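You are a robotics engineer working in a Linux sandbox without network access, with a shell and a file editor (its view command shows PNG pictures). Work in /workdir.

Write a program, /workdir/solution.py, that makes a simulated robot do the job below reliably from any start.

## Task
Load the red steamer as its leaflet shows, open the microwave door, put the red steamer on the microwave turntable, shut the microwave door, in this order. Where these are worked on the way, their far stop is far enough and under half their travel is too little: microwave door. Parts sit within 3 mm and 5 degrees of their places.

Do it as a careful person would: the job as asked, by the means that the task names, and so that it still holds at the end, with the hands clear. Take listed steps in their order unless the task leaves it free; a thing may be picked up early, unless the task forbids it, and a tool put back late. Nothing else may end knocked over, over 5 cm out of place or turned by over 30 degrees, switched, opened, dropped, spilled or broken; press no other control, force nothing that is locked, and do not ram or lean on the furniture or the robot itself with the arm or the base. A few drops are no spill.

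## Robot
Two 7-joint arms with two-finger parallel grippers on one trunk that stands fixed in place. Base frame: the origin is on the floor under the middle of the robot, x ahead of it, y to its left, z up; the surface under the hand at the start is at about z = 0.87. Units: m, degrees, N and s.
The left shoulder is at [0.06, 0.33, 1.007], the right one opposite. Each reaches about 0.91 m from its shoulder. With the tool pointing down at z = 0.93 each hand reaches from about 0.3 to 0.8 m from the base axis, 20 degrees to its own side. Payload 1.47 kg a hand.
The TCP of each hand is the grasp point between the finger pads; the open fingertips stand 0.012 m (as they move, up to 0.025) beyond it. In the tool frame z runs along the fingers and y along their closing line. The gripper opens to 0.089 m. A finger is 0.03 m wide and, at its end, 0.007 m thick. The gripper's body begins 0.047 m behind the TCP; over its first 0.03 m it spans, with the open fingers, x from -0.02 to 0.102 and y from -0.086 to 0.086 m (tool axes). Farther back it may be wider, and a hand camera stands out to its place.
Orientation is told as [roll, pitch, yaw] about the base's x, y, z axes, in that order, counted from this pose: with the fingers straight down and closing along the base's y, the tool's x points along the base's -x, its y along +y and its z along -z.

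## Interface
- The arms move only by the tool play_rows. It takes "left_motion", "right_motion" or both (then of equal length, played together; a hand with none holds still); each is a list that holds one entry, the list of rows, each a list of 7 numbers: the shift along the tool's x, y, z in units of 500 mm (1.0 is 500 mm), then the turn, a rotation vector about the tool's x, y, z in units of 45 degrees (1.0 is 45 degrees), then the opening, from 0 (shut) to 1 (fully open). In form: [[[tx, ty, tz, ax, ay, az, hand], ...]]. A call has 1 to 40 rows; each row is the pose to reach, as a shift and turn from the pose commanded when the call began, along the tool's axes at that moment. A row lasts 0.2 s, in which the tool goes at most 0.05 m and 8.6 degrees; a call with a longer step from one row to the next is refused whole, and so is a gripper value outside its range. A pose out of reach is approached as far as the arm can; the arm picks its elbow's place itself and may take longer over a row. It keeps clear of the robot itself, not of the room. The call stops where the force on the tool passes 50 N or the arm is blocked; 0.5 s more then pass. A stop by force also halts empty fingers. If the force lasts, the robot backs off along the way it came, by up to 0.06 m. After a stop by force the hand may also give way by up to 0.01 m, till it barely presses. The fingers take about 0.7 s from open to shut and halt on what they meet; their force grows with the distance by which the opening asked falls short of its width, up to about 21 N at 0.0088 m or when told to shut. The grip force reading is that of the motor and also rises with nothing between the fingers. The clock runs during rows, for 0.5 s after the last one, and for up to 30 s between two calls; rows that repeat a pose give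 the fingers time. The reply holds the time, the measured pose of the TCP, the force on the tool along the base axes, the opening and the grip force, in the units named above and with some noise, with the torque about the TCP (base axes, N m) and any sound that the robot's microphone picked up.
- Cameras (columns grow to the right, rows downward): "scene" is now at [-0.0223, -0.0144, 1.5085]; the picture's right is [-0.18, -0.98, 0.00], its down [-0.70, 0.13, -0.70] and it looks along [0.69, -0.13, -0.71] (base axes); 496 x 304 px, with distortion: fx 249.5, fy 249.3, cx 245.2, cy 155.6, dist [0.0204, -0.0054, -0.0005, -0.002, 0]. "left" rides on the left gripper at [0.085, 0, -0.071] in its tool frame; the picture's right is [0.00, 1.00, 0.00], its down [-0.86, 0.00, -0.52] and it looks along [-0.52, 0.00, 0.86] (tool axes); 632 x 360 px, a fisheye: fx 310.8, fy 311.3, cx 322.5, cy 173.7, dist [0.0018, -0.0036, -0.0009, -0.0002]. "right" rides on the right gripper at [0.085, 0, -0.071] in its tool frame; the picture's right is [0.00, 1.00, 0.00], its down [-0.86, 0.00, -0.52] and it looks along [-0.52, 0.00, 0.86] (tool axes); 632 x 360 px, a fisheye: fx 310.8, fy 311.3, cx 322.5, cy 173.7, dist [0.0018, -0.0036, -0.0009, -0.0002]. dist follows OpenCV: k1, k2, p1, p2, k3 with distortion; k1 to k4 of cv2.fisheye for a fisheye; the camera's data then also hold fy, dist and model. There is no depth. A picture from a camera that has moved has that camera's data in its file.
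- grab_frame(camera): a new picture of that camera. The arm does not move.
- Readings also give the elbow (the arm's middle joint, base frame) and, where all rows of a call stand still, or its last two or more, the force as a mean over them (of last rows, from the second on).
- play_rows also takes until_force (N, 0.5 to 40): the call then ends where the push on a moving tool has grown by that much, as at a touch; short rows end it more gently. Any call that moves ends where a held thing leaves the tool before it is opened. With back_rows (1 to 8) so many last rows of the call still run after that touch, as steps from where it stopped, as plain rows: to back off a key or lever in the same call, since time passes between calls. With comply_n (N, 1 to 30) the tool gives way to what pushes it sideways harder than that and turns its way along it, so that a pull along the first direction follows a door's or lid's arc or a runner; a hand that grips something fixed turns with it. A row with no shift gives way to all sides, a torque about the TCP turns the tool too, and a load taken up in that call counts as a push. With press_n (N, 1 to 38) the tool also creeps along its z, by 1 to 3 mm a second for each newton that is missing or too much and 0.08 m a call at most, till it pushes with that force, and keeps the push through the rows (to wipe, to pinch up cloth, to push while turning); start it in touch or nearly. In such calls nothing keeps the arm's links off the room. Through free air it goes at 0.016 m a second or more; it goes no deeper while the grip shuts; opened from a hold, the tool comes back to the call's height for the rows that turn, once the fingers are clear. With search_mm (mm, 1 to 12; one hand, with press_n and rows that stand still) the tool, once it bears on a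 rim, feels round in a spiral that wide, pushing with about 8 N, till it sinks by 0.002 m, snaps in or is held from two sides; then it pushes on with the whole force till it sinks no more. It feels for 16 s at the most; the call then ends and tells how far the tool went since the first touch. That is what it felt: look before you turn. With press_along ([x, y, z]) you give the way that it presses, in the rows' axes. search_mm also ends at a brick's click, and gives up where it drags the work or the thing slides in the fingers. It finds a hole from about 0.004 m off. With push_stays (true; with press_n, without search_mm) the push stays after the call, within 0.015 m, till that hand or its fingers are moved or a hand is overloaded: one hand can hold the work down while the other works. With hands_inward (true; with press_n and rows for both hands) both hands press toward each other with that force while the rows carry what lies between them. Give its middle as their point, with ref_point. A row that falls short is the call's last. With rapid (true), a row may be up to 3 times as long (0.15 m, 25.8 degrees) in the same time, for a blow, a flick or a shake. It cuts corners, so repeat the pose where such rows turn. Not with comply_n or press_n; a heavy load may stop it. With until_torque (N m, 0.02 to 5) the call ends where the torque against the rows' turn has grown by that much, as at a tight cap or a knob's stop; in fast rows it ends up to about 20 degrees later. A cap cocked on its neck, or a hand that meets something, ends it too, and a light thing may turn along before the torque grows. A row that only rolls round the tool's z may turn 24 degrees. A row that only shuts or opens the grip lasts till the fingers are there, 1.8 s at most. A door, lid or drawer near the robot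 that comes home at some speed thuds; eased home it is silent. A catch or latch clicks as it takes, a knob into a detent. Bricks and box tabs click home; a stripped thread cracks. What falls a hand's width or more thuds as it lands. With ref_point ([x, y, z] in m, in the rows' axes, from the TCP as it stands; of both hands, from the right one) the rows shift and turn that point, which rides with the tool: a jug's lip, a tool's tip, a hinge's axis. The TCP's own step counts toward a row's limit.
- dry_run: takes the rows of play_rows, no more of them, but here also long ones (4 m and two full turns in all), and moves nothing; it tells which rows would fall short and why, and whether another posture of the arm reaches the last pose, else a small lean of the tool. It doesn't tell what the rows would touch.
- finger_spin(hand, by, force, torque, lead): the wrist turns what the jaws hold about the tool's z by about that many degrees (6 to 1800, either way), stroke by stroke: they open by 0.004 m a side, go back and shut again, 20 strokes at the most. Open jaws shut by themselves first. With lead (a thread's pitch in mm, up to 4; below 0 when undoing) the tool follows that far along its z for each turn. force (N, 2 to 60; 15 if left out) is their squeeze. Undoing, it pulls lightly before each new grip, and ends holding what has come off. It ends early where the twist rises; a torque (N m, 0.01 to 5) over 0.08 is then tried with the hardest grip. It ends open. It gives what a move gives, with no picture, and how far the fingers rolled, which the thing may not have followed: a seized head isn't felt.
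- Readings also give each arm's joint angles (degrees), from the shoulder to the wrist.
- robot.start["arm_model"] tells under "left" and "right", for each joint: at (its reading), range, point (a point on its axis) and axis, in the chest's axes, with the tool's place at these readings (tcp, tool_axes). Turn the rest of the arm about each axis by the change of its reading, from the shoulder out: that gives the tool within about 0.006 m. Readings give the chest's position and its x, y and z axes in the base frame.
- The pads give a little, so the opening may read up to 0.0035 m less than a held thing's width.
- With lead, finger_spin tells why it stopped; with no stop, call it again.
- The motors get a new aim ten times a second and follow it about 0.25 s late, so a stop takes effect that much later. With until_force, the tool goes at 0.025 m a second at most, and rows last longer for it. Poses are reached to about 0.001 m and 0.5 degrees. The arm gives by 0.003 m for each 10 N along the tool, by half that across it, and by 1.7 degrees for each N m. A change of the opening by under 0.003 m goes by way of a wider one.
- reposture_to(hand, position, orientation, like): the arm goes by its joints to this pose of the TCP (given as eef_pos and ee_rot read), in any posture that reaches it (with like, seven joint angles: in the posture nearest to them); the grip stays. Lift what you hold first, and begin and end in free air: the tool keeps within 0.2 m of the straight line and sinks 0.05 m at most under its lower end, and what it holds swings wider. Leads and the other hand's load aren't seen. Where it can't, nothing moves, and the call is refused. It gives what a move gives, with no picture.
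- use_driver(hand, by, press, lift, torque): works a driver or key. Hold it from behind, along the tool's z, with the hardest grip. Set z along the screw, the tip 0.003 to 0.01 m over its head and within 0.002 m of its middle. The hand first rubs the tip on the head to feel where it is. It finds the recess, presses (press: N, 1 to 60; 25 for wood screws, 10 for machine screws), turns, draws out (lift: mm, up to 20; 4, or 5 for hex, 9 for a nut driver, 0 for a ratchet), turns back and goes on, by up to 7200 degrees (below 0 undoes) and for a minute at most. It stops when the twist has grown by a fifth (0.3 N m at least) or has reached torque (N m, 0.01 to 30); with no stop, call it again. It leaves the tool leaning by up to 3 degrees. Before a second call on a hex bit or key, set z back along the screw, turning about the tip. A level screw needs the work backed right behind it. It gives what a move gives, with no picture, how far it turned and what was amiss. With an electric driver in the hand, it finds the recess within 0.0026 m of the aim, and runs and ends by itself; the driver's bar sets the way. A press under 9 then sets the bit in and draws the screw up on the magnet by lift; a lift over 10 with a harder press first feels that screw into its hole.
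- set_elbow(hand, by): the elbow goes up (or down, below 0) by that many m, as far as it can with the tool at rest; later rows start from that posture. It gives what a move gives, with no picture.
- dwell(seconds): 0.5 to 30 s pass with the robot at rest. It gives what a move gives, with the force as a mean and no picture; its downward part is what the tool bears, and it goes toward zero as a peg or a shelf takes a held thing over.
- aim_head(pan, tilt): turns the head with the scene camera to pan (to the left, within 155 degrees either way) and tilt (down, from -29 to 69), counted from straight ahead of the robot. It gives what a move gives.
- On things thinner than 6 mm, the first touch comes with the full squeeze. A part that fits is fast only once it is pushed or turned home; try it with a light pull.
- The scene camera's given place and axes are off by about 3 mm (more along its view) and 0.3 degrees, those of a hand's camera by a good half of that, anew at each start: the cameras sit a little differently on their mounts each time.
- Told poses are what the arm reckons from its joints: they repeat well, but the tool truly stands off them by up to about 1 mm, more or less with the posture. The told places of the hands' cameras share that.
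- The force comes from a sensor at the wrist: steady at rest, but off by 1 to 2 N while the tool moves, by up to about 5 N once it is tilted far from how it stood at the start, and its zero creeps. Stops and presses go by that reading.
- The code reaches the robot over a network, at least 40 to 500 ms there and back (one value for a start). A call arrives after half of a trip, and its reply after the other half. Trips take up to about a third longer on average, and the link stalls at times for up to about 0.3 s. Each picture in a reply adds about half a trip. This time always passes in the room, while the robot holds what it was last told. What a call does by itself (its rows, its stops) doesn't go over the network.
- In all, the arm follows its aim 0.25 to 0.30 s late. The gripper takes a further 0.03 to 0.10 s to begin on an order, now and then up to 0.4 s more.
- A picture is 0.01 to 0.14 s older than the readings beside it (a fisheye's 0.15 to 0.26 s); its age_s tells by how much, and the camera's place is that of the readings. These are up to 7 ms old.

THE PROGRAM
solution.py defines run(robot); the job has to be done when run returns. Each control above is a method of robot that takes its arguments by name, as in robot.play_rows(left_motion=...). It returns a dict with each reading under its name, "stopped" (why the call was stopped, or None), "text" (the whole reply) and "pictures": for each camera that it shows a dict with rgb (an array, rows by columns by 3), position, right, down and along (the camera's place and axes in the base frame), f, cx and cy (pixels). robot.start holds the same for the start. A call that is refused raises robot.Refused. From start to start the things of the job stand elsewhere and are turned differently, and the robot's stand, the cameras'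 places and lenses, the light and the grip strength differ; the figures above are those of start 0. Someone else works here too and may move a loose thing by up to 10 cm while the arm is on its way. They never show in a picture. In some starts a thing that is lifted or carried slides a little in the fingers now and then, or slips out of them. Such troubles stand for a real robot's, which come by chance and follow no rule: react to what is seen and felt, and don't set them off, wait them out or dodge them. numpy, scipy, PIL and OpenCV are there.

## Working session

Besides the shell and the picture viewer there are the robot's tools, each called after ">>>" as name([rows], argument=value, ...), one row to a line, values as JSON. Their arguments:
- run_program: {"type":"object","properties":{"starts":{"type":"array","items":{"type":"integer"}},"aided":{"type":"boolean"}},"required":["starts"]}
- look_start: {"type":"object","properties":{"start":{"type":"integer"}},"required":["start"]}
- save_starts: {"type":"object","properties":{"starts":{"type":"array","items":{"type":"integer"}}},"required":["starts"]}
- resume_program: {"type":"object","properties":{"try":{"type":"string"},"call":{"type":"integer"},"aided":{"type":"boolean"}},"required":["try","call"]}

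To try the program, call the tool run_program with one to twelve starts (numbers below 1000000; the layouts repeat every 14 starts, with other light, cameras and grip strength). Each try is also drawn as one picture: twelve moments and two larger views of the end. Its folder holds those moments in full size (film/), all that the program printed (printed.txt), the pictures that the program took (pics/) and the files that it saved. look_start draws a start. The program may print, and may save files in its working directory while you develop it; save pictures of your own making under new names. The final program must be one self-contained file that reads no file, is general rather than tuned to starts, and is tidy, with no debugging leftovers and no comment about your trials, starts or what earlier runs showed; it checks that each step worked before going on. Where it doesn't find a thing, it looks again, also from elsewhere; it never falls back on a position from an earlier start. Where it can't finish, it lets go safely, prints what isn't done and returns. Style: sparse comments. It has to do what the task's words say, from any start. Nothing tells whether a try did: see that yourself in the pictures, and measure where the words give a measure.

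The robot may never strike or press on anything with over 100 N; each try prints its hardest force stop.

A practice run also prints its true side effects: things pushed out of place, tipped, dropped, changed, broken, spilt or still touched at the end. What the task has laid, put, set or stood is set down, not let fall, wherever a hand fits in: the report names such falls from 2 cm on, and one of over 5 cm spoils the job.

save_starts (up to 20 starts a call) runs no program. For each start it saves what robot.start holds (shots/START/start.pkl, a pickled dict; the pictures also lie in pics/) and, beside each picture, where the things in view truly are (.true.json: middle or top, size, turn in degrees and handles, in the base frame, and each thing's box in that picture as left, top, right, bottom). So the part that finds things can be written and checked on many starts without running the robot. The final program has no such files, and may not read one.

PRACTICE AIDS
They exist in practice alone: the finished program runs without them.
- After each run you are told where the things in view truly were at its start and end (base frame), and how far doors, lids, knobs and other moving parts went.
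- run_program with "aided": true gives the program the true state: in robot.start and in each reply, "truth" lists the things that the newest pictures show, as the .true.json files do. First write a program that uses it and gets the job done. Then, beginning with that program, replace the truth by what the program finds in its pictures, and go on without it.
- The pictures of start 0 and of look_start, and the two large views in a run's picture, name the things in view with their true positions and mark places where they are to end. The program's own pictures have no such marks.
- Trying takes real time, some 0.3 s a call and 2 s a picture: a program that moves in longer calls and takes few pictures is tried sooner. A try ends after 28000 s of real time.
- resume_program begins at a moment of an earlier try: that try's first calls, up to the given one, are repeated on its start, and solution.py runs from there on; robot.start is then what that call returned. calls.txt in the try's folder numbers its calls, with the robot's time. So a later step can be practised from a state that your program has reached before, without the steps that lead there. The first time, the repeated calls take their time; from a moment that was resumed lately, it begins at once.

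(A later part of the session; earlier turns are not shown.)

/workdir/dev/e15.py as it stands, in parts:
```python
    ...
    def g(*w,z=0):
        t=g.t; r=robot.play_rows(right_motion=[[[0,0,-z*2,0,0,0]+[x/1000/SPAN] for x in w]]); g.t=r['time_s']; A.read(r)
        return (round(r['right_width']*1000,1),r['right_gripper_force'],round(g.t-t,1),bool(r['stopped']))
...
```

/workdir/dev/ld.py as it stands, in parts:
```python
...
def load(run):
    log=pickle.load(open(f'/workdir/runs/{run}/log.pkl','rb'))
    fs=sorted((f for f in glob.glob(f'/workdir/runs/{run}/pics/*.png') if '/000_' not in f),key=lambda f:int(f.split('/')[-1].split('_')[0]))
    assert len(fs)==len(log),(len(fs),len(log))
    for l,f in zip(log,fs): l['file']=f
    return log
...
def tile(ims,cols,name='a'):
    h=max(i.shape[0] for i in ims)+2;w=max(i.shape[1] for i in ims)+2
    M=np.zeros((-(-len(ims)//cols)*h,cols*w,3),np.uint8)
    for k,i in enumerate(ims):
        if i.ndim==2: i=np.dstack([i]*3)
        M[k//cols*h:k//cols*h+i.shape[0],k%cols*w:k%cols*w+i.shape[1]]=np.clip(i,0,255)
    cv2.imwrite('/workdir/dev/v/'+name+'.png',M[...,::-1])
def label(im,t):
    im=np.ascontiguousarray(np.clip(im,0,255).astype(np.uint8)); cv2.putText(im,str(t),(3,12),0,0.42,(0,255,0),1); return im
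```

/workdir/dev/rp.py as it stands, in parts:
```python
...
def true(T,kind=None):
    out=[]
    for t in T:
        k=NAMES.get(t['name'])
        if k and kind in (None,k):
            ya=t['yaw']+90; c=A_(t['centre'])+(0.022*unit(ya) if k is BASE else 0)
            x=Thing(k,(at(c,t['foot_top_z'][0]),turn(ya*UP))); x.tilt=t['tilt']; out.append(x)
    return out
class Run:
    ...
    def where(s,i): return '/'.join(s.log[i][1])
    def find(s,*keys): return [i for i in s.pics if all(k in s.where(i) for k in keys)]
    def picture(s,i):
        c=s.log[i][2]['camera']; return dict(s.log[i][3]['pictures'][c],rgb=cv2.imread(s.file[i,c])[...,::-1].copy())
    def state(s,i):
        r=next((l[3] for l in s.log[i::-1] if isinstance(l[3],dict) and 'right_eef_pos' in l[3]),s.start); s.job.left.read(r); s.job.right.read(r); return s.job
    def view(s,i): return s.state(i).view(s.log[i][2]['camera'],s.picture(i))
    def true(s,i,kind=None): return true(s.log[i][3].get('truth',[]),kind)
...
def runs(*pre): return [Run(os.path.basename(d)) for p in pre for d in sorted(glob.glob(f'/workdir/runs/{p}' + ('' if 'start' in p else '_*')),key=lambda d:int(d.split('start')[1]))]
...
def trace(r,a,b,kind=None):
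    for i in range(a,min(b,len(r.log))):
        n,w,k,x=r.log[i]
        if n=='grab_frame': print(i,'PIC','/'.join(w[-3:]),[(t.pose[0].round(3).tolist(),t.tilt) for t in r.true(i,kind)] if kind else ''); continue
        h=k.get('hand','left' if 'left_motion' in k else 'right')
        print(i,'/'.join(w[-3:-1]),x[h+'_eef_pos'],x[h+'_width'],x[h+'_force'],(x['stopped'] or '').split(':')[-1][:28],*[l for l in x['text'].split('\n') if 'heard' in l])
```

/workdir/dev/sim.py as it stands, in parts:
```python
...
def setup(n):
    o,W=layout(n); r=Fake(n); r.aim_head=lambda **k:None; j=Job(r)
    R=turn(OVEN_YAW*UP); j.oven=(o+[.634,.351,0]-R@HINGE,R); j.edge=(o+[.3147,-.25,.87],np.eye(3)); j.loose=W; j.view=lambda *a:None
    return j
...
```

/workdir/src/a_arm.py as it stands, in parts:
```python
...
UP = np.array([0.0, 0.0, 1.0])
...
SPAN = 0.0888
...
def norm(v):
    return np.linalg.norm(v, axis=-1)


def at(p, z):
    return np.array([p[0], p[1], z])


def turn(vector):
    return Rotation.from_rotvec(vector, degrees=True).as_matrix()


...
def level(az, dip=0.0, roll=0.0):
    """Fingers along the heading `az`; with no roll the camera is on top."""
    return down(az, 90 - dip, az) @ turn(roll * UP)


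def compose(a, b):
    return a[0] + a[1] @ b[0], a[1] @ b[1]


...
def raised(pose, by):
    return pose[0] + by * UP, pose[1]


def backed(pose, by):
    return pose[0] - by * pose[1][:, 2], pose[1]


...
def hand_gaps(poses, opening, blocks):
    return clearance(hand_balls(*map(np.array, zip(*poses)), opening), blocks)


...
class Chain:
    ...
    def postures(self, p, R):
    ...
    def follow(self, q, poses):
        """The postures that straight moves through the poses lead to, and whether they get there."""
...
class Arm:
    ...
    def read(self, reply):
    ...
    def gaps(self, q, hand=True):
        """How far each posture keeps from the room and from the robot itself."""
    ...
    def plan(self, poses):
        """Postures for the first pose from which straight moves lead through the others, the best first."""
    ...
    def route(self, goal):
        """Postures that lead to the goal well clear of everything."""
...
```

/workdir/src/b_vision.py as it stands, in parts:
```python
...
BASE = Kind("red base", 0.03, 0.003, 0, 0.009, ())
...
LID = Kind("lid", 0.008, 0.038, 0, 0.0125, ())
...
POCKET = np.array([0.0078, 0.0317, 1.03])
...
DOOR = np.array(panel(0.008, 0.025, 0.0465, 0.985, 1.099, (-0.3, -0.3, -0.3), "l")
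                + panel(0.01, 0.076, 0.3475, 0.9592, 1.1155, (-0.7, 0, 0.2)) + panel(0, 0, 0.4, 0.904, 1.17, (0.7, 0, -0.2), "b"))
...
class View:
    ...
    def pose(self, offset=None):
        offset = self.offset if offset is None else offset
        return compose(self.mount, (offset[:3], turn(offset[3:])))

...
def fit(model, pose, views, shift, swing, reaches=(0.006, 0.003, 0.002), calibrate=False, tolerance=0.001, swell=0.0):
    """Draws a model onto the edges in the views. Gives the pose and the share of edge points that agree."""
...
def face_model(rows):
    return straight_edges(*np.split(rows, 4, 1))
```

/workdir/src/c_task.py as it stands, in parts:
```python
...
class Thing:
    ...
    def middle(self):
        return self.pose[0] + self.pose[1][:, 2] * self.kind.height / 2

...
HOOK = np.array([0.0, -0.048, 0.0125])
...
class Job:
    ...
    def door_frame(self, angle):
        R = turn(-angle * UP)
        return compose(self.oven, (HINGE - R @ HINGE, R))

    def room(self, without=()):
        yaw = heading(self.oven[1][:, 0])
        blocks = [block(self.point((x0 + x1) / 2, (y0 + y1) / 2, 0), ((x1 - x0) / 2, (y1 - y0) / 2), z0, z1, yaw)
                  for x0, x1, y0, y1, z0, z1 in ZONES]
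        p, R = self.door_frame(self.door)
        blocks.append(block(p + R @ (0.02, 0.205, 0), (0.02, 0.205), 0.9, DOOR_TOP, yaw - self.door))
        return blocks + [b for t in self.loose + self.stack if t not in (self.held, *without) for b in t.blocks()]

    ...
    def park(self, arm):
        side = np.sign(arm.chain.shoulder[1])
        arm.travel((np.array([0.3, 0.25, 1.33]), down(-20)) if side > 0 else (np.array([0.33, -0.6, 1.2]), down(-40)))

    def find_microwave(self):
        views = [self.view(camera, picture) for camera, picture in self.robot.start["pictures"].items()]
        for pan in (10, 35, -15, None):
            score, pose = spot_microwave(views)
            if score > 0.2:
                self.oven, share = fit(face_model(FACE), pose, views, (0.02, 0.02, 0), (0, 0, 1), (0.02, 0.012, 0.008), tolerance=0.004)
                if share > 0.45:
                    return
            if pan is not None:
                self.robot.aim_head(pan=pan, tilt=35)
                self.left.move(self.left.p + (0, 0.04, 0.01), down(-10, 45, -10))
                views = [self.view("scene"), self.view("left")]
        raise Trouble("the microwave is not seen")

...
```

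```bash
cd /workdir && cat > dev/t.py <<'E'
import pickle,glob
for d in sorted(glob.glob('runs/024_*')):
    L=pickle.load(open(d+'/g.pkl','rb')); print(d)
    for k in 'ACD':
        print(' ',k,' | '.join(' '.join(f"{w}/{f}/{t}{'S'*s}" for w,f,t,s in e) for e in L[k] if any(x[3] or x[1]>6 or x[0]>34.5 for x in e)))
E
python3 dev/t.py; grep -c . runs/024_start3/calls.txt; sed -n 400,404p runs/024_start3/calls.txt | cut -c1-250
```

```text
runs/024_start1
  A 34.1/0.9/26.0S 34.1/0.6/1.4 34.1/0.3/1.6 | 29.9/12.7/1.3 38.0/1.1/1.1S 34.1/0.7/1.5 | 34.1/0.4/2.2S 34.1/0.3/1.4 34.1/0.2/1.5 | 29.9/14.1/1.2 33.3/0.3/1.1S 33.5/1.4/1.4
  C 30.7/14.9/1.3 32.8/2.2/0.9S 32.8/1.7/1.5 | 31.7/9.2/1.3 32.8/1.4/1.1S 33.3/1.5/1.4 | 32.5/1.5/2.1S 32.5/1.2/1.5 32.5/1.3/1.5 | 32.8/1.5/2.1S 32.8/1.4/1.5 32.8/1.6/1.5 | 32.0/6.9/1.3 33.3/0.3/1.0S 33.3/1.1/1.4 | 32.8/1.6/1.3 32.8/1.0/1.2S 32.8/1.4/1.6 | 32.8/1.4/1.3 32.8/2.1/1.4S 32.8/1.2/1.4 | 30.7/12.8/1.2 32.5/1.6/1.0S 32.5/1.6/1.5 | 32.5/0.7/2.0S 32.5/1.5/1.5 32.5/1.0/1.5 | 31.7/0.1/1.4 34.8/0.0/1.8S 32.5/1.7/1.5S | 32.8/1.2/1.9 32.5/0.9/1.5 32.5/1.2/1.5S | 32.5/1.7/2.2S 32.5/1.2/1.5 32.5/0.9/1.4
  D 45.2/0.0/1.9 32.5/1.7/1.5 32.5/1.7/1.5 | 31.2/18.1/2.3 34.3/0.0/1.0S 32.8/2.0/1.5
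runs/024_start12
  A 34.4/0.4/24.8S 34.0/0.6/1.2 34.0/1.0/1.2 | 33.6/0.6/1.7S 33.6/1.4/1.2 33.6/0.7/1.3 | 34.0/0.5/1.7S 34.0/0.1/1.2 34.0/0.5/1.2 | 34.0/0.5/1.7S 34.4/0.3/1.2 34.0/0.7/1.3 | 34.0/0.1/2.0S 34.0/0.1/1.2 34.0/0.0/1.2
  C 32.9/1.2/9.8S 32.9/0.6/1.2 32.9/0.7/1.2 | 31.5/2.3/1.0 31.5/1.1/1.2 33.3/4.9/1.3S | 32.9/1.1/1.7S 32.9/0.3/1.2 32.9/1.6/1.3 | 31.5/1.4/1.2 31.5/1.7/1.3 32.9/3.7/1.2S | 33.3/0.3/1.8S 32.9/1.2/1.2 32.9/0.8/1.2 | 31.5/2.1/1.1 31.2/1.4/1.2 33.3/1.6/1.3S
  D 31.2/8.1/1.1 32.5/2.6/0.9S 32.5/2.2/1.2 | 32.5/1.9/2.0S 31.9/1.1/1.2 31.9/1.1/1.2 | 31.5/1.0/1.9S 31.5/1.3/1.2 31.5/0.7/1.3 | 32.5/3.9/1.8S 30.8/1.9/1.7 31.5/0.9/1.8
runs/024_start3
  A 33.7/0.2/23.2S 33.7/0.9/1.2 33.7/0.2/1.4 | 30.7/18.9/0.9 35.5/0.1/0.9S 33.7/1.1/1.1 | 35.5/0.1/1.8S 33.7/0.2/1.2 33.7/0.9/1.2 | 37.4/0.1/1.8S 34.0/0.7/1.2 34.0/0.5/1.2 | 30.0/15.9/1.0 34.0/0.7/0.8S 34.4/1.4/1.3 | 31.1/19.0/1.0 34.0/0.2/0.9S 34.0/0.4/1.1
  C 29.6/17.9/7.4 32.6/1.5/0.9S 32.9/1.7/1.2 | 33.3/0.3/1.8 33.7/1.8/0.7S 32.9/1.1/1.7 | 33.3/0.4/1.7 33.3/1.8/0.7S 31.1/2.6/1.2 | 32.9/0.5/1.8S 32.9/0.5/1.2 32.9/0.3/1.2 | 32.9/0.0/1.9S 32.9/0.2/1.2 32.9/0.5/1.2 | 32.9/0.1/1.8S 32.9/0.6/1.2 32.9/0.5/1.2 | 32.6/0.8/1.0 31.8/1.2/1.4 31.8/1.3/1.2S | 28.5/15.9/1.1 32.6/0.1/1.1S 32.9/0.4/1.2 | 28.9/16.8/1.0 32.9/0.4/0.8S 32.9/0.9/1.2 | 29.2/18.0/1.0 32.9/0.5/0.9S 32.9/0.6/1.2
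  D 31.4/4.6/1.0 32.9/3.8/1.0S 33.3/4.3/2.0S | 32.6/1.5/1.0 31.8/1.9/1.4S 32.9/3.8/1.2 | 31.4/8.9/1.0 31.1/0.5/1.1S 32.6/2.5/1.2 | 32.6/1.1/1.8S 32.6/0.4/1.2 32.6/0.7/1.2 | 31.8/1.6/1.2 31.4/1.6/1.2 31.4/1.1/1.2S | 30.0/17.0/1.0 31.8/2.2/0.8S 31.4/0.9/1.2 | 31.4/0.7/1.8S 31.4/1.1/1.2 31.4/1.0/1.2 | 31.4/0.2/1.8S 31.4/1.2/1.2 31.4/0.9/1.2 | 31.8/0.6/1.0 31.8/0.5/1.2 31.8/0.7/1.3S | 29.2/17.3/1.0 31.4/1.4/0.9S 31.8/1.4/1.1 | 31.4/0.3/1.8S 31.4/0.7/1.2 31.4/0.4/1.2 | 29.2/19.0/1.0 31.4/0.8/0.8S 31.8/1.4/1.2 | 45.5/0.0/1.5 31.8/1.1/0.8S 32.6/0.8/1.2 | 30.0/19.5/1.0 33.7/0.2/0.9S 31.1/1.1/1.7
507
400 482.3 s play_rows
401 483.5 s play_rows
402 484.6 s play_rows
403 485.5 s play_rows
404 486.7 s play_rows
```

```bash
cd /workdir
export OMP_NUM_THREADS=1 && cat > dev/t.py <<'E'
exec(open('/workdir/dev/rp.py').read())
r=Run('021_start10'); trace(r,393,400); trace(r,405,500,BASE)
for n in (9,14):
    r=Run(f'021_start{n}'); trace(r,len(r.log)-4,999); print(r.state(len(r.log)-1).left.q, [l[2].get('like') and np.round(l[2]['like']) for l in r.log[-3:]])
E
python3 dev/t.py
```

```text
393 put/move [0.3428, -0.2636, 1.0654] 0.0259 [0.1, -0.6, 0.1] 
394 PIC transfer/put/view 
395 settle/move [0.3442, -0.2636, 1.0655] 0.0259 [0.4, -0.5, 0.3] 
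396 settle/move [0.3429, -0.2635, 1.0656] 0.0259 [0.2, -0.6, 0.0] 
397 lower/touch [0.3436, -0.2635, 1.0467] 0.0259 [0.1, -0.6, 0.2] 
398 lower/touch [0.3433, -0.2633, 1.0364] 0.0259 [0.0, -0.9, 4.2]  heard: snap
399 lower/touch [0.3437, -0.2633, 1.0363] 0.0259 [-1.6, -0.3, 14.3] 
405 park/travel [0.3302, -0.6002, 1.2001] 0.0883 [0.2, -0.3, 0.3] 
406 open_door [0.3304, -0.5997, 1.2] 0.0883 [0.3, -0.4, 0.2] 
407 unlatch/travel [0.3633, -0.0463, 1.3157] 0.0888 [0.6, -0.4, -1.0] 
408 unlatch/travel [0.5537, 0.0665, 1.0296] 0.0888 [0.8, -0.1, -0.8] 
409 unlatch/grip [0.5539, 0.0663, 1.0301] 0.0888 [0.6, -0.2, -0.8] 
410 settle/move [0.6176, 0.0182, 1.03] 0.0888 [0.6, 0.0, -0.6] 
411 unlatch/touch [0.6507, -0.0059, 1.0306] 0.0888 [0.4, 0.1, -0.8] 
412 open_door/unlatch [0.5255, 0.0211, 1.0291] 0.0888 [0.6, 0.0, -0.8] 
413 unlatch/move [0.4851, 0.0781, 1.0295] 0.0888 [0.8, 0.1, -0.8] 
414 PIC unlatch/see_door/view [([0.346, -0.263, 0.87], 0)]
415 PIC unlatch/see_door/view [([0.346, -0.263, 0.87], 0)]
416 push_door/grip [0.4852, 0.0782, 1.0294] 0.0 [0.8, -0.2, -0.7] 
417 push_door/travel [0.4845, 0.0778, 1.2576] 0.0 [1.3, -0.2, -0.6] 
418 push_door/travel [0.6469, 0.1164, 1.2475] 0.0 [0.4, -0.1, -0.8] 
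419 push_door/touch [0.6467, 0.1159, 1.172] 0.0 [0.6, -0.3, -0.8] 
420 push_door/move [0.6327, 0.1202, 1.1729] 0.0 [0.4, -0.4, -0.9] 
421 open_door/push_door [0.5031, 0.1582, 1.1758] 0.0 [0.5, -0.2, -0.9] 
422 open_door/push_door [0.4616, 0.1875, 1.179] 0.0 [0.2, -0.2, -0.9] 
423 push_door/move [0.4721, 0.1712, 1.1775] 0.0 [0.5, -0.4, -0.9] 
424 push_door/move [0.4721, 0.1713, 1.2523] 0.0 [0.2, -0.5, -1.0] 
425 push_door/grip [0.4723, 0.1713, 1.2531] 0.0 [0.3, -0.5, -0.9] 
426 push_door/travel [0.4697, 0.1749, 1.253] 0.0 [0.5, -0.3, -1.1] 
427 push_door/touch [0.4699, 0.175, 1.1777] 0.0 [0.6, -0.4, -0.9] 
428 push_door/move [0.4614, 0.1874, 1.1778] 0.0 [0.2, -0.4, -1.1] 
429 open_door/push_door [0.3592, 0.3632, 1.1795] 0.0 [0.3, -0.3, -1.3] 
430 open_door/push_door [0.3579, 0.4176, 1.1794] 0.0 [0.2, -0.7, -0.8] 
431 push_door/move [0.3531, 0.3821, 1.179] 0.0 [0.3, -0.4, -1.2] 
432 push_door/move [0.3538, 0.3819, 1.2548] 0.0 [0.1, -0.7, -0.8] 
433 PIC open_door/see_door/view [([0.346, -0.263, 0.87], 0)]
434 PIC open_door/see_door/view [([0.346, -0.263, 0.87], 0)]
435 park/travel [0.3007, 0.25, 1.3297] 0.0 [0.5, -0.4, -1.0] 
436 look/travel [0.3083, -0.2715, 1.0852] 0.0883 [0.3, -0.9, 0.4] 
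437 look/grip [0.3085, -0.2719, 1.0853] 0.0883 [0.4, -0.9, 0.2] 
438 PIC recheck/look/view [([0.346, -0.263, 0.87], 0)]
439 carry_in/grip [0.3085, -0.2719, 1.0853] 0.0497 [0.5, -0.8, 0.3] 
440 carry_in/travel [0.3305, -0.2317, 1.0958] 0.0497 [0.5, -0.7, 0.3] 
441 carry_in/travel [0.3456, -0.0955, 1.0075] 0.0497 [0.6, -1.4, 0.1] 
442 settle/move [0.3452, -0.0966, 0.8863] 0.0497 [0.7, -1.2, 0.3] 
443 settle/move [0.3452, -0.0964, 0.8874] 0.0497 [0.7, -1.1, 0.1] 
444 PIC carry_in/view [([0.346, -0.263, 0.87], 0)]
445 carry_in/touch [0.3455, -0.1662, 0.8869] 0.0497 [0.7, -1.2, 0.0] 
446 carry_in/grip [0.3455, -0.1659, 0.8876] 0.0211 [0.8, -1.0, 2.5] 
447 carry_in/move [0.3457, -0.1656, 0.9055] 0.0209 [0.7, -1.2, -7.6] 
448 PIC carry_in/view [([0.346, -0.263, 0.885], 1)]
449 carry_in/move [0.3447, -0.1663, 0.9931] 0.0209 [0.5, -1.1, -7.7] 
450 PIC carry_in/view [([0.346, -0.263, 0.974], 1)]
451 carry_in/move [0.4937, 0.1185, 0.9918] 0.0211 [0.9, -1.1, -7.6] 
452 PIC carry_in/view [([0.587, 0.142, 0.974], 1)]
453 carry_in/move [0.6095, 0.1477, 0.9957] 0.0211 [0.8, -1.1, -7.7] 
454 PIC carry_in/view [([0.703, 0.172, 0.977], 1)]
455 carry_in/move [0.6907, 0.1695, 0.9928] 0.0211 [0.9, -1.1, -7.4] 
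456 PIC carry_in/view [([0.784, 0.195, 0.961], 5)]
457 carry_in/touch [0.6909, 0.1697, 0.9824] 0.0211 [1.2, -0.5, -3.2]  the force on the tool chang
458 carry_in/touch [0.6907, 0.1698, 0.9819] 0.0211 [1.3, -0.5, -0.2]  the force on the tool chang
459 carry_in/grip [0.6911, 0.1699, 0.9832] 0.024 [1.3, -0.9, 2.7] 
460 carry_in/grip [0.6905, 0.1699, 0.9811] 0.0319 [0.8, -1.1, 0.3] 
461 carry_in/move [0.6378, 0.156, 0.9844] 0.0319 [0.8, -1.0, 0.1] 
462 carry_in/grip [0.638, 0.1557, 0.9847] 0.0 [0.6, -1.1, 0.2] 
463 PIC carry_in/view [([0.787, 0.196, 0.948], 6)]
464 settle/move [0.6411, 0.1568, 0.9882] 0.0 [0.8, -0.8, 0.4] 
465 settle/move [0.6412, 0.1566, 0.9884] 0.0 [0.7, -1.1, 0.4] 
466 carry_in/move [0.6781, 0.1654, 0.9877] 0.0 [0.6, -0.9, 0.2] 
467 carry_in/move [0.6907, 0.1699, 0.9831] 0.0 [-1.1, -1.1, 2.8] 
468 carry_in/move [0.7023, 0.1707, 0.9756] 0.0 [0.6, -1.0, 0.3] 
469 carry_in/move [0.7063, 0.1738, 0.9772] 0.0 [-0.7, -1.4, 0.0] 
470 carry_in/move [0.6823, 0.1667, 0.9932] 0.0 [0.8, -1.0, 0.4] 
471 carry_in/move [0.6051, 0.1468, 1.0038] 0.0 [0.7, -1.0, 0.2] 
472 PIC carry_in/view [([0.841, 0.209, 0.948], 0)]
473 carry_in/move [0.5176, 0.1247, 1.0032] 0.0 [0.9, -0.9, 0.1] 
474 PIC carry_in/view [([0.841, 0.209, 0.948], 0)]
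475 park/travel [0.5173, 0.1251, 1.2102] 0.0 [0.6, -0.9, 0.4] 
476 park/travel [0.5834, -0.4494, 1.2195] 0.0 [0.4, -1.1, 0.2] 
477 park/travel [0.3301, -0.5999, 1.2002] 0.0 [0.3, -0.1, 0.0] 
478 PIC carry_in/view [([0.841, 0.209, 0.948], 0)]
479 push_door/grip [0.3, 0.25, 1.3298] 0.0 [0.4, -0.4, -1.1] 
480 push_door/travel [0.3782, 0.5148, 1.254] 0.0 [0.3, -0.4, -0.9] 
481 push_door/touch [0.3788, 0.5142, 1.18] 0.0 [0.0, -0.4, -1.0] 
482 push_door/move [0.3761, 0.5001, 1.1791] 0.0 [0.4, -0.2, -0.9] 
483 shut_door/push_door [0.3925, 0.292, 1.1785] 0.0 [0.4, -0.5, -1.3] 
484 shut_door/push_door [0.4191, 0.2497, 1.1769] 0.0 [0.7, -0.4, -1.2] 
485 push_door/move [0.4059, 0.2646, 1.1779] 0.0 [0.7, -0.3, -1.0] 
486 push_door/move [0.4053, 0.2646, 1.252] 0.0 [0.5, 0.0, -1.1] 
487 push_door/grip [0.4052, 0.2646, 1.2518] 0.0 [0.6, -0.5, -1.0] 
488 push_door/travel [0.401, 0.2733, 1.2528] 0.0 [0.6, -0.3, -1.4] 
489 push_door/touch [0.4016, 0.2733, 1.1773] 0.0 [0.7, -0.1, -1.1] 
490 push_door/move [0.4103, 0.2619, 1.1784] 0.0 [0.3, 0.2, -1.0] 
491 shut_door/push_door [0.6015, 0.1257, 1.1716] 0.0 [0.8, -0.2, -1.1] 
492 shut_door/push_door [0.631, 0.1189, 1.1737] 0.0 [-3.0, 1.0, -0.3]  the force on the tool chang
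493 push_door/move [0.6023, 0.1223, 1.1713] 0.0 [0.5, 0.0, -0.8] 
494 push_door/move [0.6019, 0.1226, 1.2476] 0.0 [0.4, 0.1, -1.0] 
495 park/travel [0.2998, 0.2498, 1.3298] 0.0 [0.2, -0.2, -1.1] 
496 PIC shut_door/see_door/view [([0.841, 0.209, 0.948], 0)]
497 PIC shut_door/see_door/view [([0.841, 0.209, 0.948], 0)]
513 look/grip [0.263, -0.4002, 1.085] 0.0888 [-0.4, -0.1, 0.5] 
514 PIC recheck/look/view 
515 park/travel [0.3295, -0.6002, 1.1999] 0.0888 [-0.9, -0.3, -0.3] 
516 open_door [0.3296, -0.5998, 1.2] 0.0888 [-0.6, -0.4, -0.5] 
[ 19.3 -18.   -0.6  69.2  -0.1 128.9  -1.3] [None, array([-45., -13.,   0.,  92.,   0., 101.,  -5.]), None]
481 look/grip [0.263, -0.313, 1.0849] 0.0888 [-0.4, 0.3, 0.3] 
482 PIC recheck/look/view 
483 park/travel [0.3296, -0.6006, 1.2001] 0.0888 [-0.3, 0.5, 0.5] 
484 open_door [0.3297, -0.6001, 1.2] 0.0888 [-0.3, 0.4, 0.5] 
[ 15.5 -18.1   1.7  69.2   0.7 128.9  -2.3] [None, array([-45., -13.,   0.,  92.,  -0., 101.,  -5.]), None]
```

```bash
cd /workdir && export OMP_NUM_THREADS=1 && cat > dev/t.py <<'E'
exec(open('/workdir/dev/rp.py').read())
for n in (9,14,10):
    r=Run(f'021_start{n}'); i=[k for k,l in enumerate(r.log) if l[0]=='aim_head'][0]; j=r.state(i); A=j.left
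    j.oven=(A_([.6144,-.0441,0])+at(r.o,0),turn(-.95*UP)); k=r.find('recheck'); j.stack=[t for t in r.true(max(a for a in k if a<i)) if not t.kind.solids]
    R=level(-36)
    def hook(depth, angle=0.0): return compose(j.door_frame(angle), backed((POCKET - R @ HOOK, R), -depth))
    for d0 in (-.1,-.07,-.05):
        poses=hook(d0), hook(0.021), hook(0.021, 18), hook(-0.05, 18)
        P=A.plan(poses); print(n,d0,poses[0][0],len(P))
        for m,q in P[:3]:
            t=time.time(); s=A.route(q); print('   ',round(m,3),q.round(),A.gaps(q[None]),len(s),round(time.time()-t,1))
E
python3 dev/t.py
```

```text
9 -0.1 [ 0.504  -0.0833  1.03  ] 0
9 -0.07 [ 0.5279 -0.1013  1.03  ] 0
9 -0.05 [ 0.5439 -0.1133  1.03  ] 0
14 -0.1 [0.504  0.0167 1.03  ] 0
14 -0.07 [ 0.5279 -0.0013  1.03  ] 0
14 -0.05 [ 0.5439 -0.0133  1.03  ] 0
10 -0.1 [0.554  0.0667 1.03  ] 2
    0.062 [  24.   -5.    0.  143.  163.   49. -168.] [0.0727] 1 0.0
    0.062 [  39.   -5.  -15.  143.  163.   48. -170.] [0.0727] 1 0.0
10 -0.07 [0.5779 0.0487 1.03  ] 5
    0.064 [  40.   -0.  -15.  137.  164.   48. -169.] [0.0485] 1 0.0
    0.063 [  25.   -0.    0.  137.  164.   48. -169.] [0.0485] 1 0.0
    0.062 [  55.   -0.  -30.  137.  164.   48. -169.] [0.0485] 1 0.0
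10 -0.05 [0.5939 0.0367 1.03  ] 4
    0.069 [  75.    5.  -50.  133.  164.   48. -165.] [0.0323] 2 0.3
    0.067 [  55.    4.  -30.  133.  164.   47. -167.] [0.0323] 2 0.1
    0.066 [  40.    3.  -15.  133.  164.   47. -168.] [0.0323] 2 0.3
```

```bash
cd /workdir && export OMP_NUM_THREADS=1 && cat > dev/t.py <<'E'
exec(open('/workdir/dev/rp.py').read())
for n in (9,14,3,7):
    r=Run(f'021_start{n}'); j=r.state(len(r.log)-1); A=j.left; j.right.q=A_([-45., -13.,   0.,  92.,   0., 101.,  -5.])
    j.oven=(A_([.6144,-.0441,0])+at(r.o,0),turn(-.95*UP))
    if n==9: print(A.chain.low,A.chain.high,r.start['arm_model']['left']['range'])
    R=level(-36)
    def hook(depth, angle=0.0): return compose(j.door_frame(angle), backed((POCKET - R @ HOOK, R), -depth))
    poses=hook(-.06), hook(0.021), hook(0.021, 18), hook(-0.05, 18)
    q=A.chain.postures(*poses[0]); tr,ok=A.chain.follow(q,poses); g=A.gaps(tr.reshape(-1,7),hand=False).reshape(tr.shape[:2])
    print(n)
    for k in range(len(q)):
        if abs(q[k,2]) in (0,30,50,80): print('  ',q[k].round(),tr[-1,k].round(),ok[k],g[0,k].round(3),g[:,k].min().round(3))
E
python3 dev/t.py
```

```text
[-175. -116. -175.   -3. -175.  -58. -175.] [175. 118. 175. 181. 175. 178. 175.] [[-175.0, 175.0], [-116.0, 118.0], [-175.0, 175.0], [-3.0, 181.0], [-175.0, 175.0], [-95.0, 178.0], [-175.0, 175.0]]
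9
   [ -30.   39.   80.  126. -170.   51.  135.] [ -52.   72.   95.  142. -172.   36.  109.] False 0.039 -0.005
   [  -4.   14.   50.  125. -169.   46.  161.] [   9.  -12.   34.  146. -172.   45.  172.] False 0.121 0.102
   [  15.   11.   30.  125. -169.   45.  167.] [  16.  -11.   27.  146. -172.   45.  172.] False 0.121 0.115
   [  45.    9.    0.  125. -169.   45.  172.] [  32.  -10.   11.  146. -172.   45.  172.] False 0.121 0.115Traceback (most recent call last):
  File "/workdir/dev/t.py", line 9, in <module>
    q=A.chain.postures(*poses[0]); tr,ok=A.chain.follow(q,poses); g=A.gaps(tr.reshape(-1,7),hand=False).reshape(tr.shape[:2])
                                         ~~~~~~~~~~~~~~^^^^^^^^^
  File "/workdir/src/a_arm.py", line 192, in follow
    q, reached = self.ik(p, R, q, 6)
                 ~~~~~~~^^^^^^^^^^^^
  File "/workdir/src/a_arm.py", line 166, in ik
    if size.max() < 2e-4:
       ~~~~~~~~^^
    return umr_maximum(a, axis, None, out, keepdims, initial, where)
ValueError: zero-size array to reduction operation maximum which has no identity
```

```bash
cd /workdir && export OMP_NUM_THREADS=1 && grep -n "hook\|def \|reposture" dev/e10.py | head -30; cat > dev/t.py <<'E'
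exec(open('/workdir/dev/rp.py').read())
for n in (9,14,3,7,10):
    r=Run(f'021_start{n}'); j=r.state(len(r.log)-1); A=j.left; j.right.q=A_([-45., -13.,   0.,  92.,   0., 101.,  -5.])
    j.oven=(A_([.6144,-.0441,0])+at(r.o,0),turn(-.95*UP)); A.chain.low[5]=-95
    R=level(-36)
    def hook(depth, angle=0.0): return compose(j.door_frame(angle), backed((POCKET - R @ HOOK, R), -depth))
    poses=(hook(-.08)[0]+.03*UP,level(-36,50)),hook(-.06), hook(0.021), hook(0.021, 18), hook(-0.05, 18),(hook(-.08,18)[0]+.03*UP,level(-54,50))
    q=A.chain.postures(*poses[0]); tr,ok=A.chain.follow(q,poses); g=A.gaps(tr.reshape(-1,7),hand=False).reshape(tr.shape[:2])
    print(n,hand_gaps(poses,SPAN,j.room()))
    for k in range(len(q)):
        if abs(q[k,2]) in (0,30,40,50,80) and ok[k]: print('  ',q[k].round(),tr[:,k,5].min().round(),tr[:,k,3].max().round(),tr[-1,k].round(),ok[k],g[0,k].round(3),g[:,k].min().round(3))
E
python3 dev/t.py
```

```text
3:def run(robot):
7:    def T(name,A=None): return [t for t in (A or R).pic()["truth"] if t["name"]==name]
8:    def S(ts): return [(t["centre"],t["yaw"],t["tilt"]) for t in ts]
9:    def door(): print([x["now"] for x in robot.grab_frame(camera="scene")["truth"] if x["name"]=="microwave door"])
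19:    def arc(a): M=Rot.from_euler("z",-a,degrees=True).as_matrix(); return piv+M@(t0-piv),M@O
27:    def top(a,z=1.17): return at(piv+0.28*u(-90-a),z),rpy(0,0,270-a)
9 [ 0.0518  0.0404 -0.0251  0.0906  0.1117  0.142 ]
   [ 83.   5. -40. 114.  -5.  22.  12.] -87.0 145.0 [ 112.   32. -100.  107. -113.  -58.  118.] True 0.115 -0.036
14 [ 0.0518  0.0404 -0.0251  0.0906  0.1117  0.142 ]
   [ 35.  -8.   0. 128.   1.  20.  -2.] -87.0 158.0 [ 94. -52. -53. 143. -51.  39.  17.] True 0.15 0.038
   [ 76. -10. -40. 128. -15.  21.  10.] -79.0 159.0 [ -16.  -10.   34.  115. -140.  -45.  123.] True 0.151 0.036
3 [ 0.0518  0.0404 -0.0251  0.0906  0.1117  0.142 ]
   [-18. -23.  40. 134.  46.  31. -45.] 11.0 166.0 [-18. -44.  25. 146.  58.  58. -74.] True 0.081 0.034
   [ 25. -18.   0. 137.  18.  23. -25.] -63.0 172.0 [ 52. -47. -31. 151.  -4.  35. -29.] True 0.151 0.015
7 [ 0.0518  0.0404 -0.0251  0.0906  0.1117  0.142 ]
   [-26. -15.  40. 128.  45.  32. -52.] 19.0 156.0 [-30. -34.  28. 139.  58.  61. -83.] True 0.102 0.05
   [ 17. -12.   0. 130.  28.  26. -41.] 10.0 155.0 [ 10. -30.  -4. 142.  38.  46. -69.] True 0.151 0.085
   [ 59. -16. -40. 131.   7.  23. -25.] -50.0 162.0 [ 62. -47. -48. 144. -15.  39. -30.] True 0.151 0.069
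10 [ 0.0518  0.0404 -0.0251  0.0906  0.1117  0.142 ]
   [ 28.  -5.   0. 124.  14.  22. -20.] 0.0 152.0 [ 26. -25.  -3. 140.  34.  34. -54.] True 0.149 0.099
   [ 68.  -6. -40. 124.   4.  21. -12.] -62.0 158.0 [ 77. -40. -49. 141. -22.  31. -13.] True 0.151 0.053
```

```bash
cd /workdir && export OMP_NUM_THREADS=1 && cat > dev/t.py <<'E'
exec(open('/workdir/dev/sim.py').read().split("if __name__")[0])
for n in (9,0,3,7,10):
    j=setup(n); j.park(j.left); j.park(j.right); site=compose(j.edge, (np.array([-0.015, -0.063, 0.0]), turn(-90 * UP)))
    j.loose=[]; j.stack=[Thing(BASE,site),Thing(LID,raised(site,.112))]; out=[]
    for A in (j.left,j.right):
      for dip,roll in ((0,0),(0,180),(-15,0),(-15,180),(20,0),(20,180)):
        R=level(-36,dip,roll); H=HOOK*(1,1 if roll==0 else -1,1)
        def hook(depth, angle=0.0): return compose(j.door_frame(angle), backed((POCKET - R @ H, R), -depth))
        P=A.plan([hook(-.07), hook(0.021), hook(0.021, 18), hook(-0.05, 18)])
        if P: out.append(f"{A.side} {dip},{roll}: {P[0][0]:.3f} {P[0][1].round().astype(int).tolist()} r{len(A.route(P[0][1]))}")
    print(n,*out,sep='\n   ')
E
python3 dev/t.py
```

```text
9
   left 20,0: 0.092 [62, 11, -15, 129, 18, -30, -9] r2
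   left 20,180: 0.074 [7, 17, 50, 125, 39, -36, 140] r2
   right 0,0: 0.092 [54, 14, 0, 123, -89, 91, 136] r3
   right 0,180: 0.093 [54, 13, 0, 123, -89, 91, -44] r2
   right -15,0: 0.092 [55, 25, 0, 122, -97, 104, 146] r2
   right -15,180: 0.093 [55, 25, 0, 122, -97, 104, -34] r1
   right 20,0: 0.093 [50, 3, 0, 119, -74, 77, 120] r2
   right 20,180: 0.093 [50, 3, 0, 119, -74, 77, -60] r2
0
   left 20,0: 0.086 [48, 0, -15, 143, -7, -33, 4] r2
   left 20,180: 0.060 [141, -45, -80, 136, 46, -51, 106] r2
   right 0,0: 0.091 [49, 28, 15, 103, -89, 102, 131] r3
   right 0,180: 0.092 [49, 28, 15, 103, -89, 102, -49] r2
   right -15,0: 0.091 [49, 38, 15, 103, -100, 114, 137] r2
   right -15,180: 0.092 [49, 38, 15, 103, -100, 114, -43] r2
   right 20,0: 0.092 [58, 18, 0, 100, -70, 84, 118] r2
   right 20,180: 0.092 [58, 18, 0, 100, -70, 84, -62] r2
3
   left 0,0: 0.058 [21, -12, 0, 150, 158, 50, -166] r1
   left 0,180: 0.078 [71, -18, -50, 149, 159, 45, 1] r2
   left -15,0: 0.054 [69, 3, -50, 154, 163, 83, -171] r1
   left -15,180: 0.065 [-63, 12, 80, 153, 157, 78, -2] r1
   left 20,0: 0.092 [28, -15, 0, 135, 138, 13, -142] r2
   left 20,180: 0.092 [28, -15, 0, 135, 138, 13, 38] r2
   right 0,0: 0.047 [36, 55, 50, 78, -116, 124, 119] r3
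   right 0,180: 0.047 [36, 55, 50, 78, -116, 124, -61] r2
   right -15,0: 0.065 [47, 56, 30, 78, -115, 124, 124] r3
   right -15,180: 0.065 [47, 56, 30, 78, -115, 124, -57] r2
   right 20,0: 0.039 [34, 45, 50, 73, -95, 112, 115] r2
   right 20,180: 0.039 [34, 45, 50, 73, -95, 112, -65] r2
7
   left 0,0: 0.090 [26, -6, -15, 144, 146, 53, -159] r1
   left 0,180: 0.092 [10, -6, 0, 144, 146, 53, 22] r1
   left -15,0: 0.077 [58, 11, -50, 148, 156, 86, -162] r1
   left -15,180: 0.092 [8, 7, 0, 147, 152, 82, 12] r1
   left 20,0: 0.092 [18, -10, 0, 132, 121, 21, -129] r1
   left 20,180: 0.093 [18, -10, 0, 132, 121, 21, 51] r1
10
   left 0,0: 0.064 [40, 0, -15, 137, 164, 48, -169] r1
   left 0,180: 0.075 [25, 0, 0, 137, 164, 48, 11] r1
   left -15,0: 0.080 [-57, 63, 80, 136, 149, 55, 138] r2
   left -15,180: 0.082 [-27, 18, 50, 140, 161, 74, -4] r1
   left 20,0: 0.092 [30, -2, 0, 121, 144, 11, -147] r2
   left 20,180: 0.093 [30, -2, 0, 121, 144, 11, 33] r2
   right 0,0: 0.092 [49, 40, 15, 84, -94, 102, 124] r2
   right 0,180: 0.092 [49, 40, 15, 84, -94, 102, -56] r3
   right -15,0: 0.091 [49, 49, 15, 84, -106, 112, 129] r3
   right -15,180: 0.092 [49, 49, 15, 84, -106, 112, -51] r2
   right 20,0: 0.092 [46, 32, 15, 81, -77, 90, 113] r2
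   right 20,180: 0.092 [46, 32, 15, 81, -77, 90, -67] r3
```

```bash
cd /workdir && export OMP_NUM_THREADS=1 && cat > dev/moves.py <<'E'
exec(open('/workdir/dev/rp.py').read())
for r in runs(*sys.argv[1:]):
    n=int(r.name.split('start')[1])%14; W={}
    for f in glob.glob(f'/workdir/shots/{n}/pics/*.true.json'):
        for t in true(json.load(open(f))['things']): W[t.kind.name,tuple(t.middle.round(3))]=t
    W=list(W.values()); out=[]
    for i in r.pics:
        if 'put' in r.where(i) or 'carry' in r.where(i) or 'shut' in r.where(i): continue
        for t in r.true(i):
            if min(norm(t.middle-w.middle) for w in W if w.kind is t.kind)>.006 and (t.pose[0][2]<.885 and not (t.kind is BASE and norm((t.middle-r.o)[:2]-(.297,-.313))<.006)):
                out.append(f"{i}:{r.log[i][1][-3]} {t.kind.name[:5]} {(t.middle-r.o).round(3).tolist()} tilt{t.tilt}"); W.append(t)
    print(r.name,*out)
E
python3 dev/moves.py 021 020; cat > dev/t.py <<'E'
exec(open('/workdir/dev/rp.py').read())
r=Run('021_start3'); trace(r,68,76,BASE)
r=Run('021_start10'); j=r.job; j.oven=(A_([.6144,-.0441,0])+at(r.o,0),turn(-.95*UP))
for i in (414,415,433,434,496,497):
    v=r.view(i); a=np.arange(0,45.); s=[fit(face_model(DOOR), j.door_frame(x), [v], 0, 0, (0.008,), tolerance=0.004)[1] for x in a]; print(i,np.argmax(s),np.round(s[:24],2))
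tile([label(cv2.resize(r.picture(i)['rgb'],(506,288)),str(i)) for i in (444,448,454,463,474,478,414,415,497)],3)
E
python3 dev/t.py
```

```text
021_start1
021_start3 76:examine red b [0.332, -0.343, 0.885] tilt0
021_start4
021_start7
021_start9
021_start10 221:transfer white [0.353, -0.659, 0.899] tilt0
021_start12
021_start14 328:recheck dumpl [0.532, -0.418, 0.889] tilt0
020_start3
020_start4
020_start9
020_start10
020_start12 321:recheck green [0.305, -0.565, 0.899] tilt0
020_start14 77:measure_microwave corn [0.495, -0.136, 0.886] tilt0
68 settle/move [0.3882, -0.2425, 0.9034] 0.0163 [0.1, -0.1, 0.2] 
69 settle/move [0.3883, -0.2412, 0.9035] 0.0163 [0.1, -0.3, -0.2] 
70 pick/grip [0.3883, -0.2412, 0.9035] 0.003 [0.0, -0.2, -0.2] 
71 put/move [0.3877, -0.2417, 0.974] 0.0 [0.0, 0.2, -0.3] 
72 let_go/grip [0.3877, -0.2417, 0.9738] 0.0081 [0.2, 0.3, -0.4] 
73 let_go/move [0.3876, -0.2411, 1.0334] 0.0081 [-0.1, -0.1, -0.3] 
74 look/travel [0.2842, -0.2382, 1.005] 0.0081 [-0.4, 0.1, -0.4] 
75 look/grip [0.2842, -0.2382, 1.0052] 0.0884 [-0.2, -0.2, -0.4] 
414 18 [0.14 0.13 0.12 0.11 0.13 0.4  0.44 0.43 0.46 0.5  0.5  0.56 0.49 0.48 0.49 0.51 0.77 0.75 1.   0.97 0.76 0.8  0.83 0.79]
415 19 [0.14 0.14 0.14 0.16 0.13 0.11 0.11 0.1  0.08 0.05 0.06 0.07 0.17 0.27 0.39 0.47 0.57 0.76 0.99 1.   0.87 0.49 0.4  0.34]
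433 23 [0.11 0.11 0.11 0.11 0.11 0.11 0.12 0.14 0.14 0.12 0.09 0.14 0.18 0.21 0.24 0.28 0.26 0.26 0.26 0.29 0.28 0.3  0.31 0.35]
434 0 [0.16 0.14 0.15 0.15 0.15 0.13 0.12 0.13 0.13 0.1  0.09 0.09 0.11 0.14 0.14 0.13 0.11 0.09 0.09 0.09 0.07 0.08 0.08 0.08]
496 0 [0. 0. 0. 0. 0. 0. 0. 0. 0. 0. 0. 0. 0. 0. 0. 0. 0. 0. 0. 0. 0. 0. 0. 0.]
497 3 [0.53 0.8  0.93 0.97 0.66 0.53 0.42 0.38 0.25 0.27 0.24 0.22 0.2  0.21 0.21 0.19 0.16 0.14 0.1  0.09 0.08 0.08 0.09 0.1 ]
```

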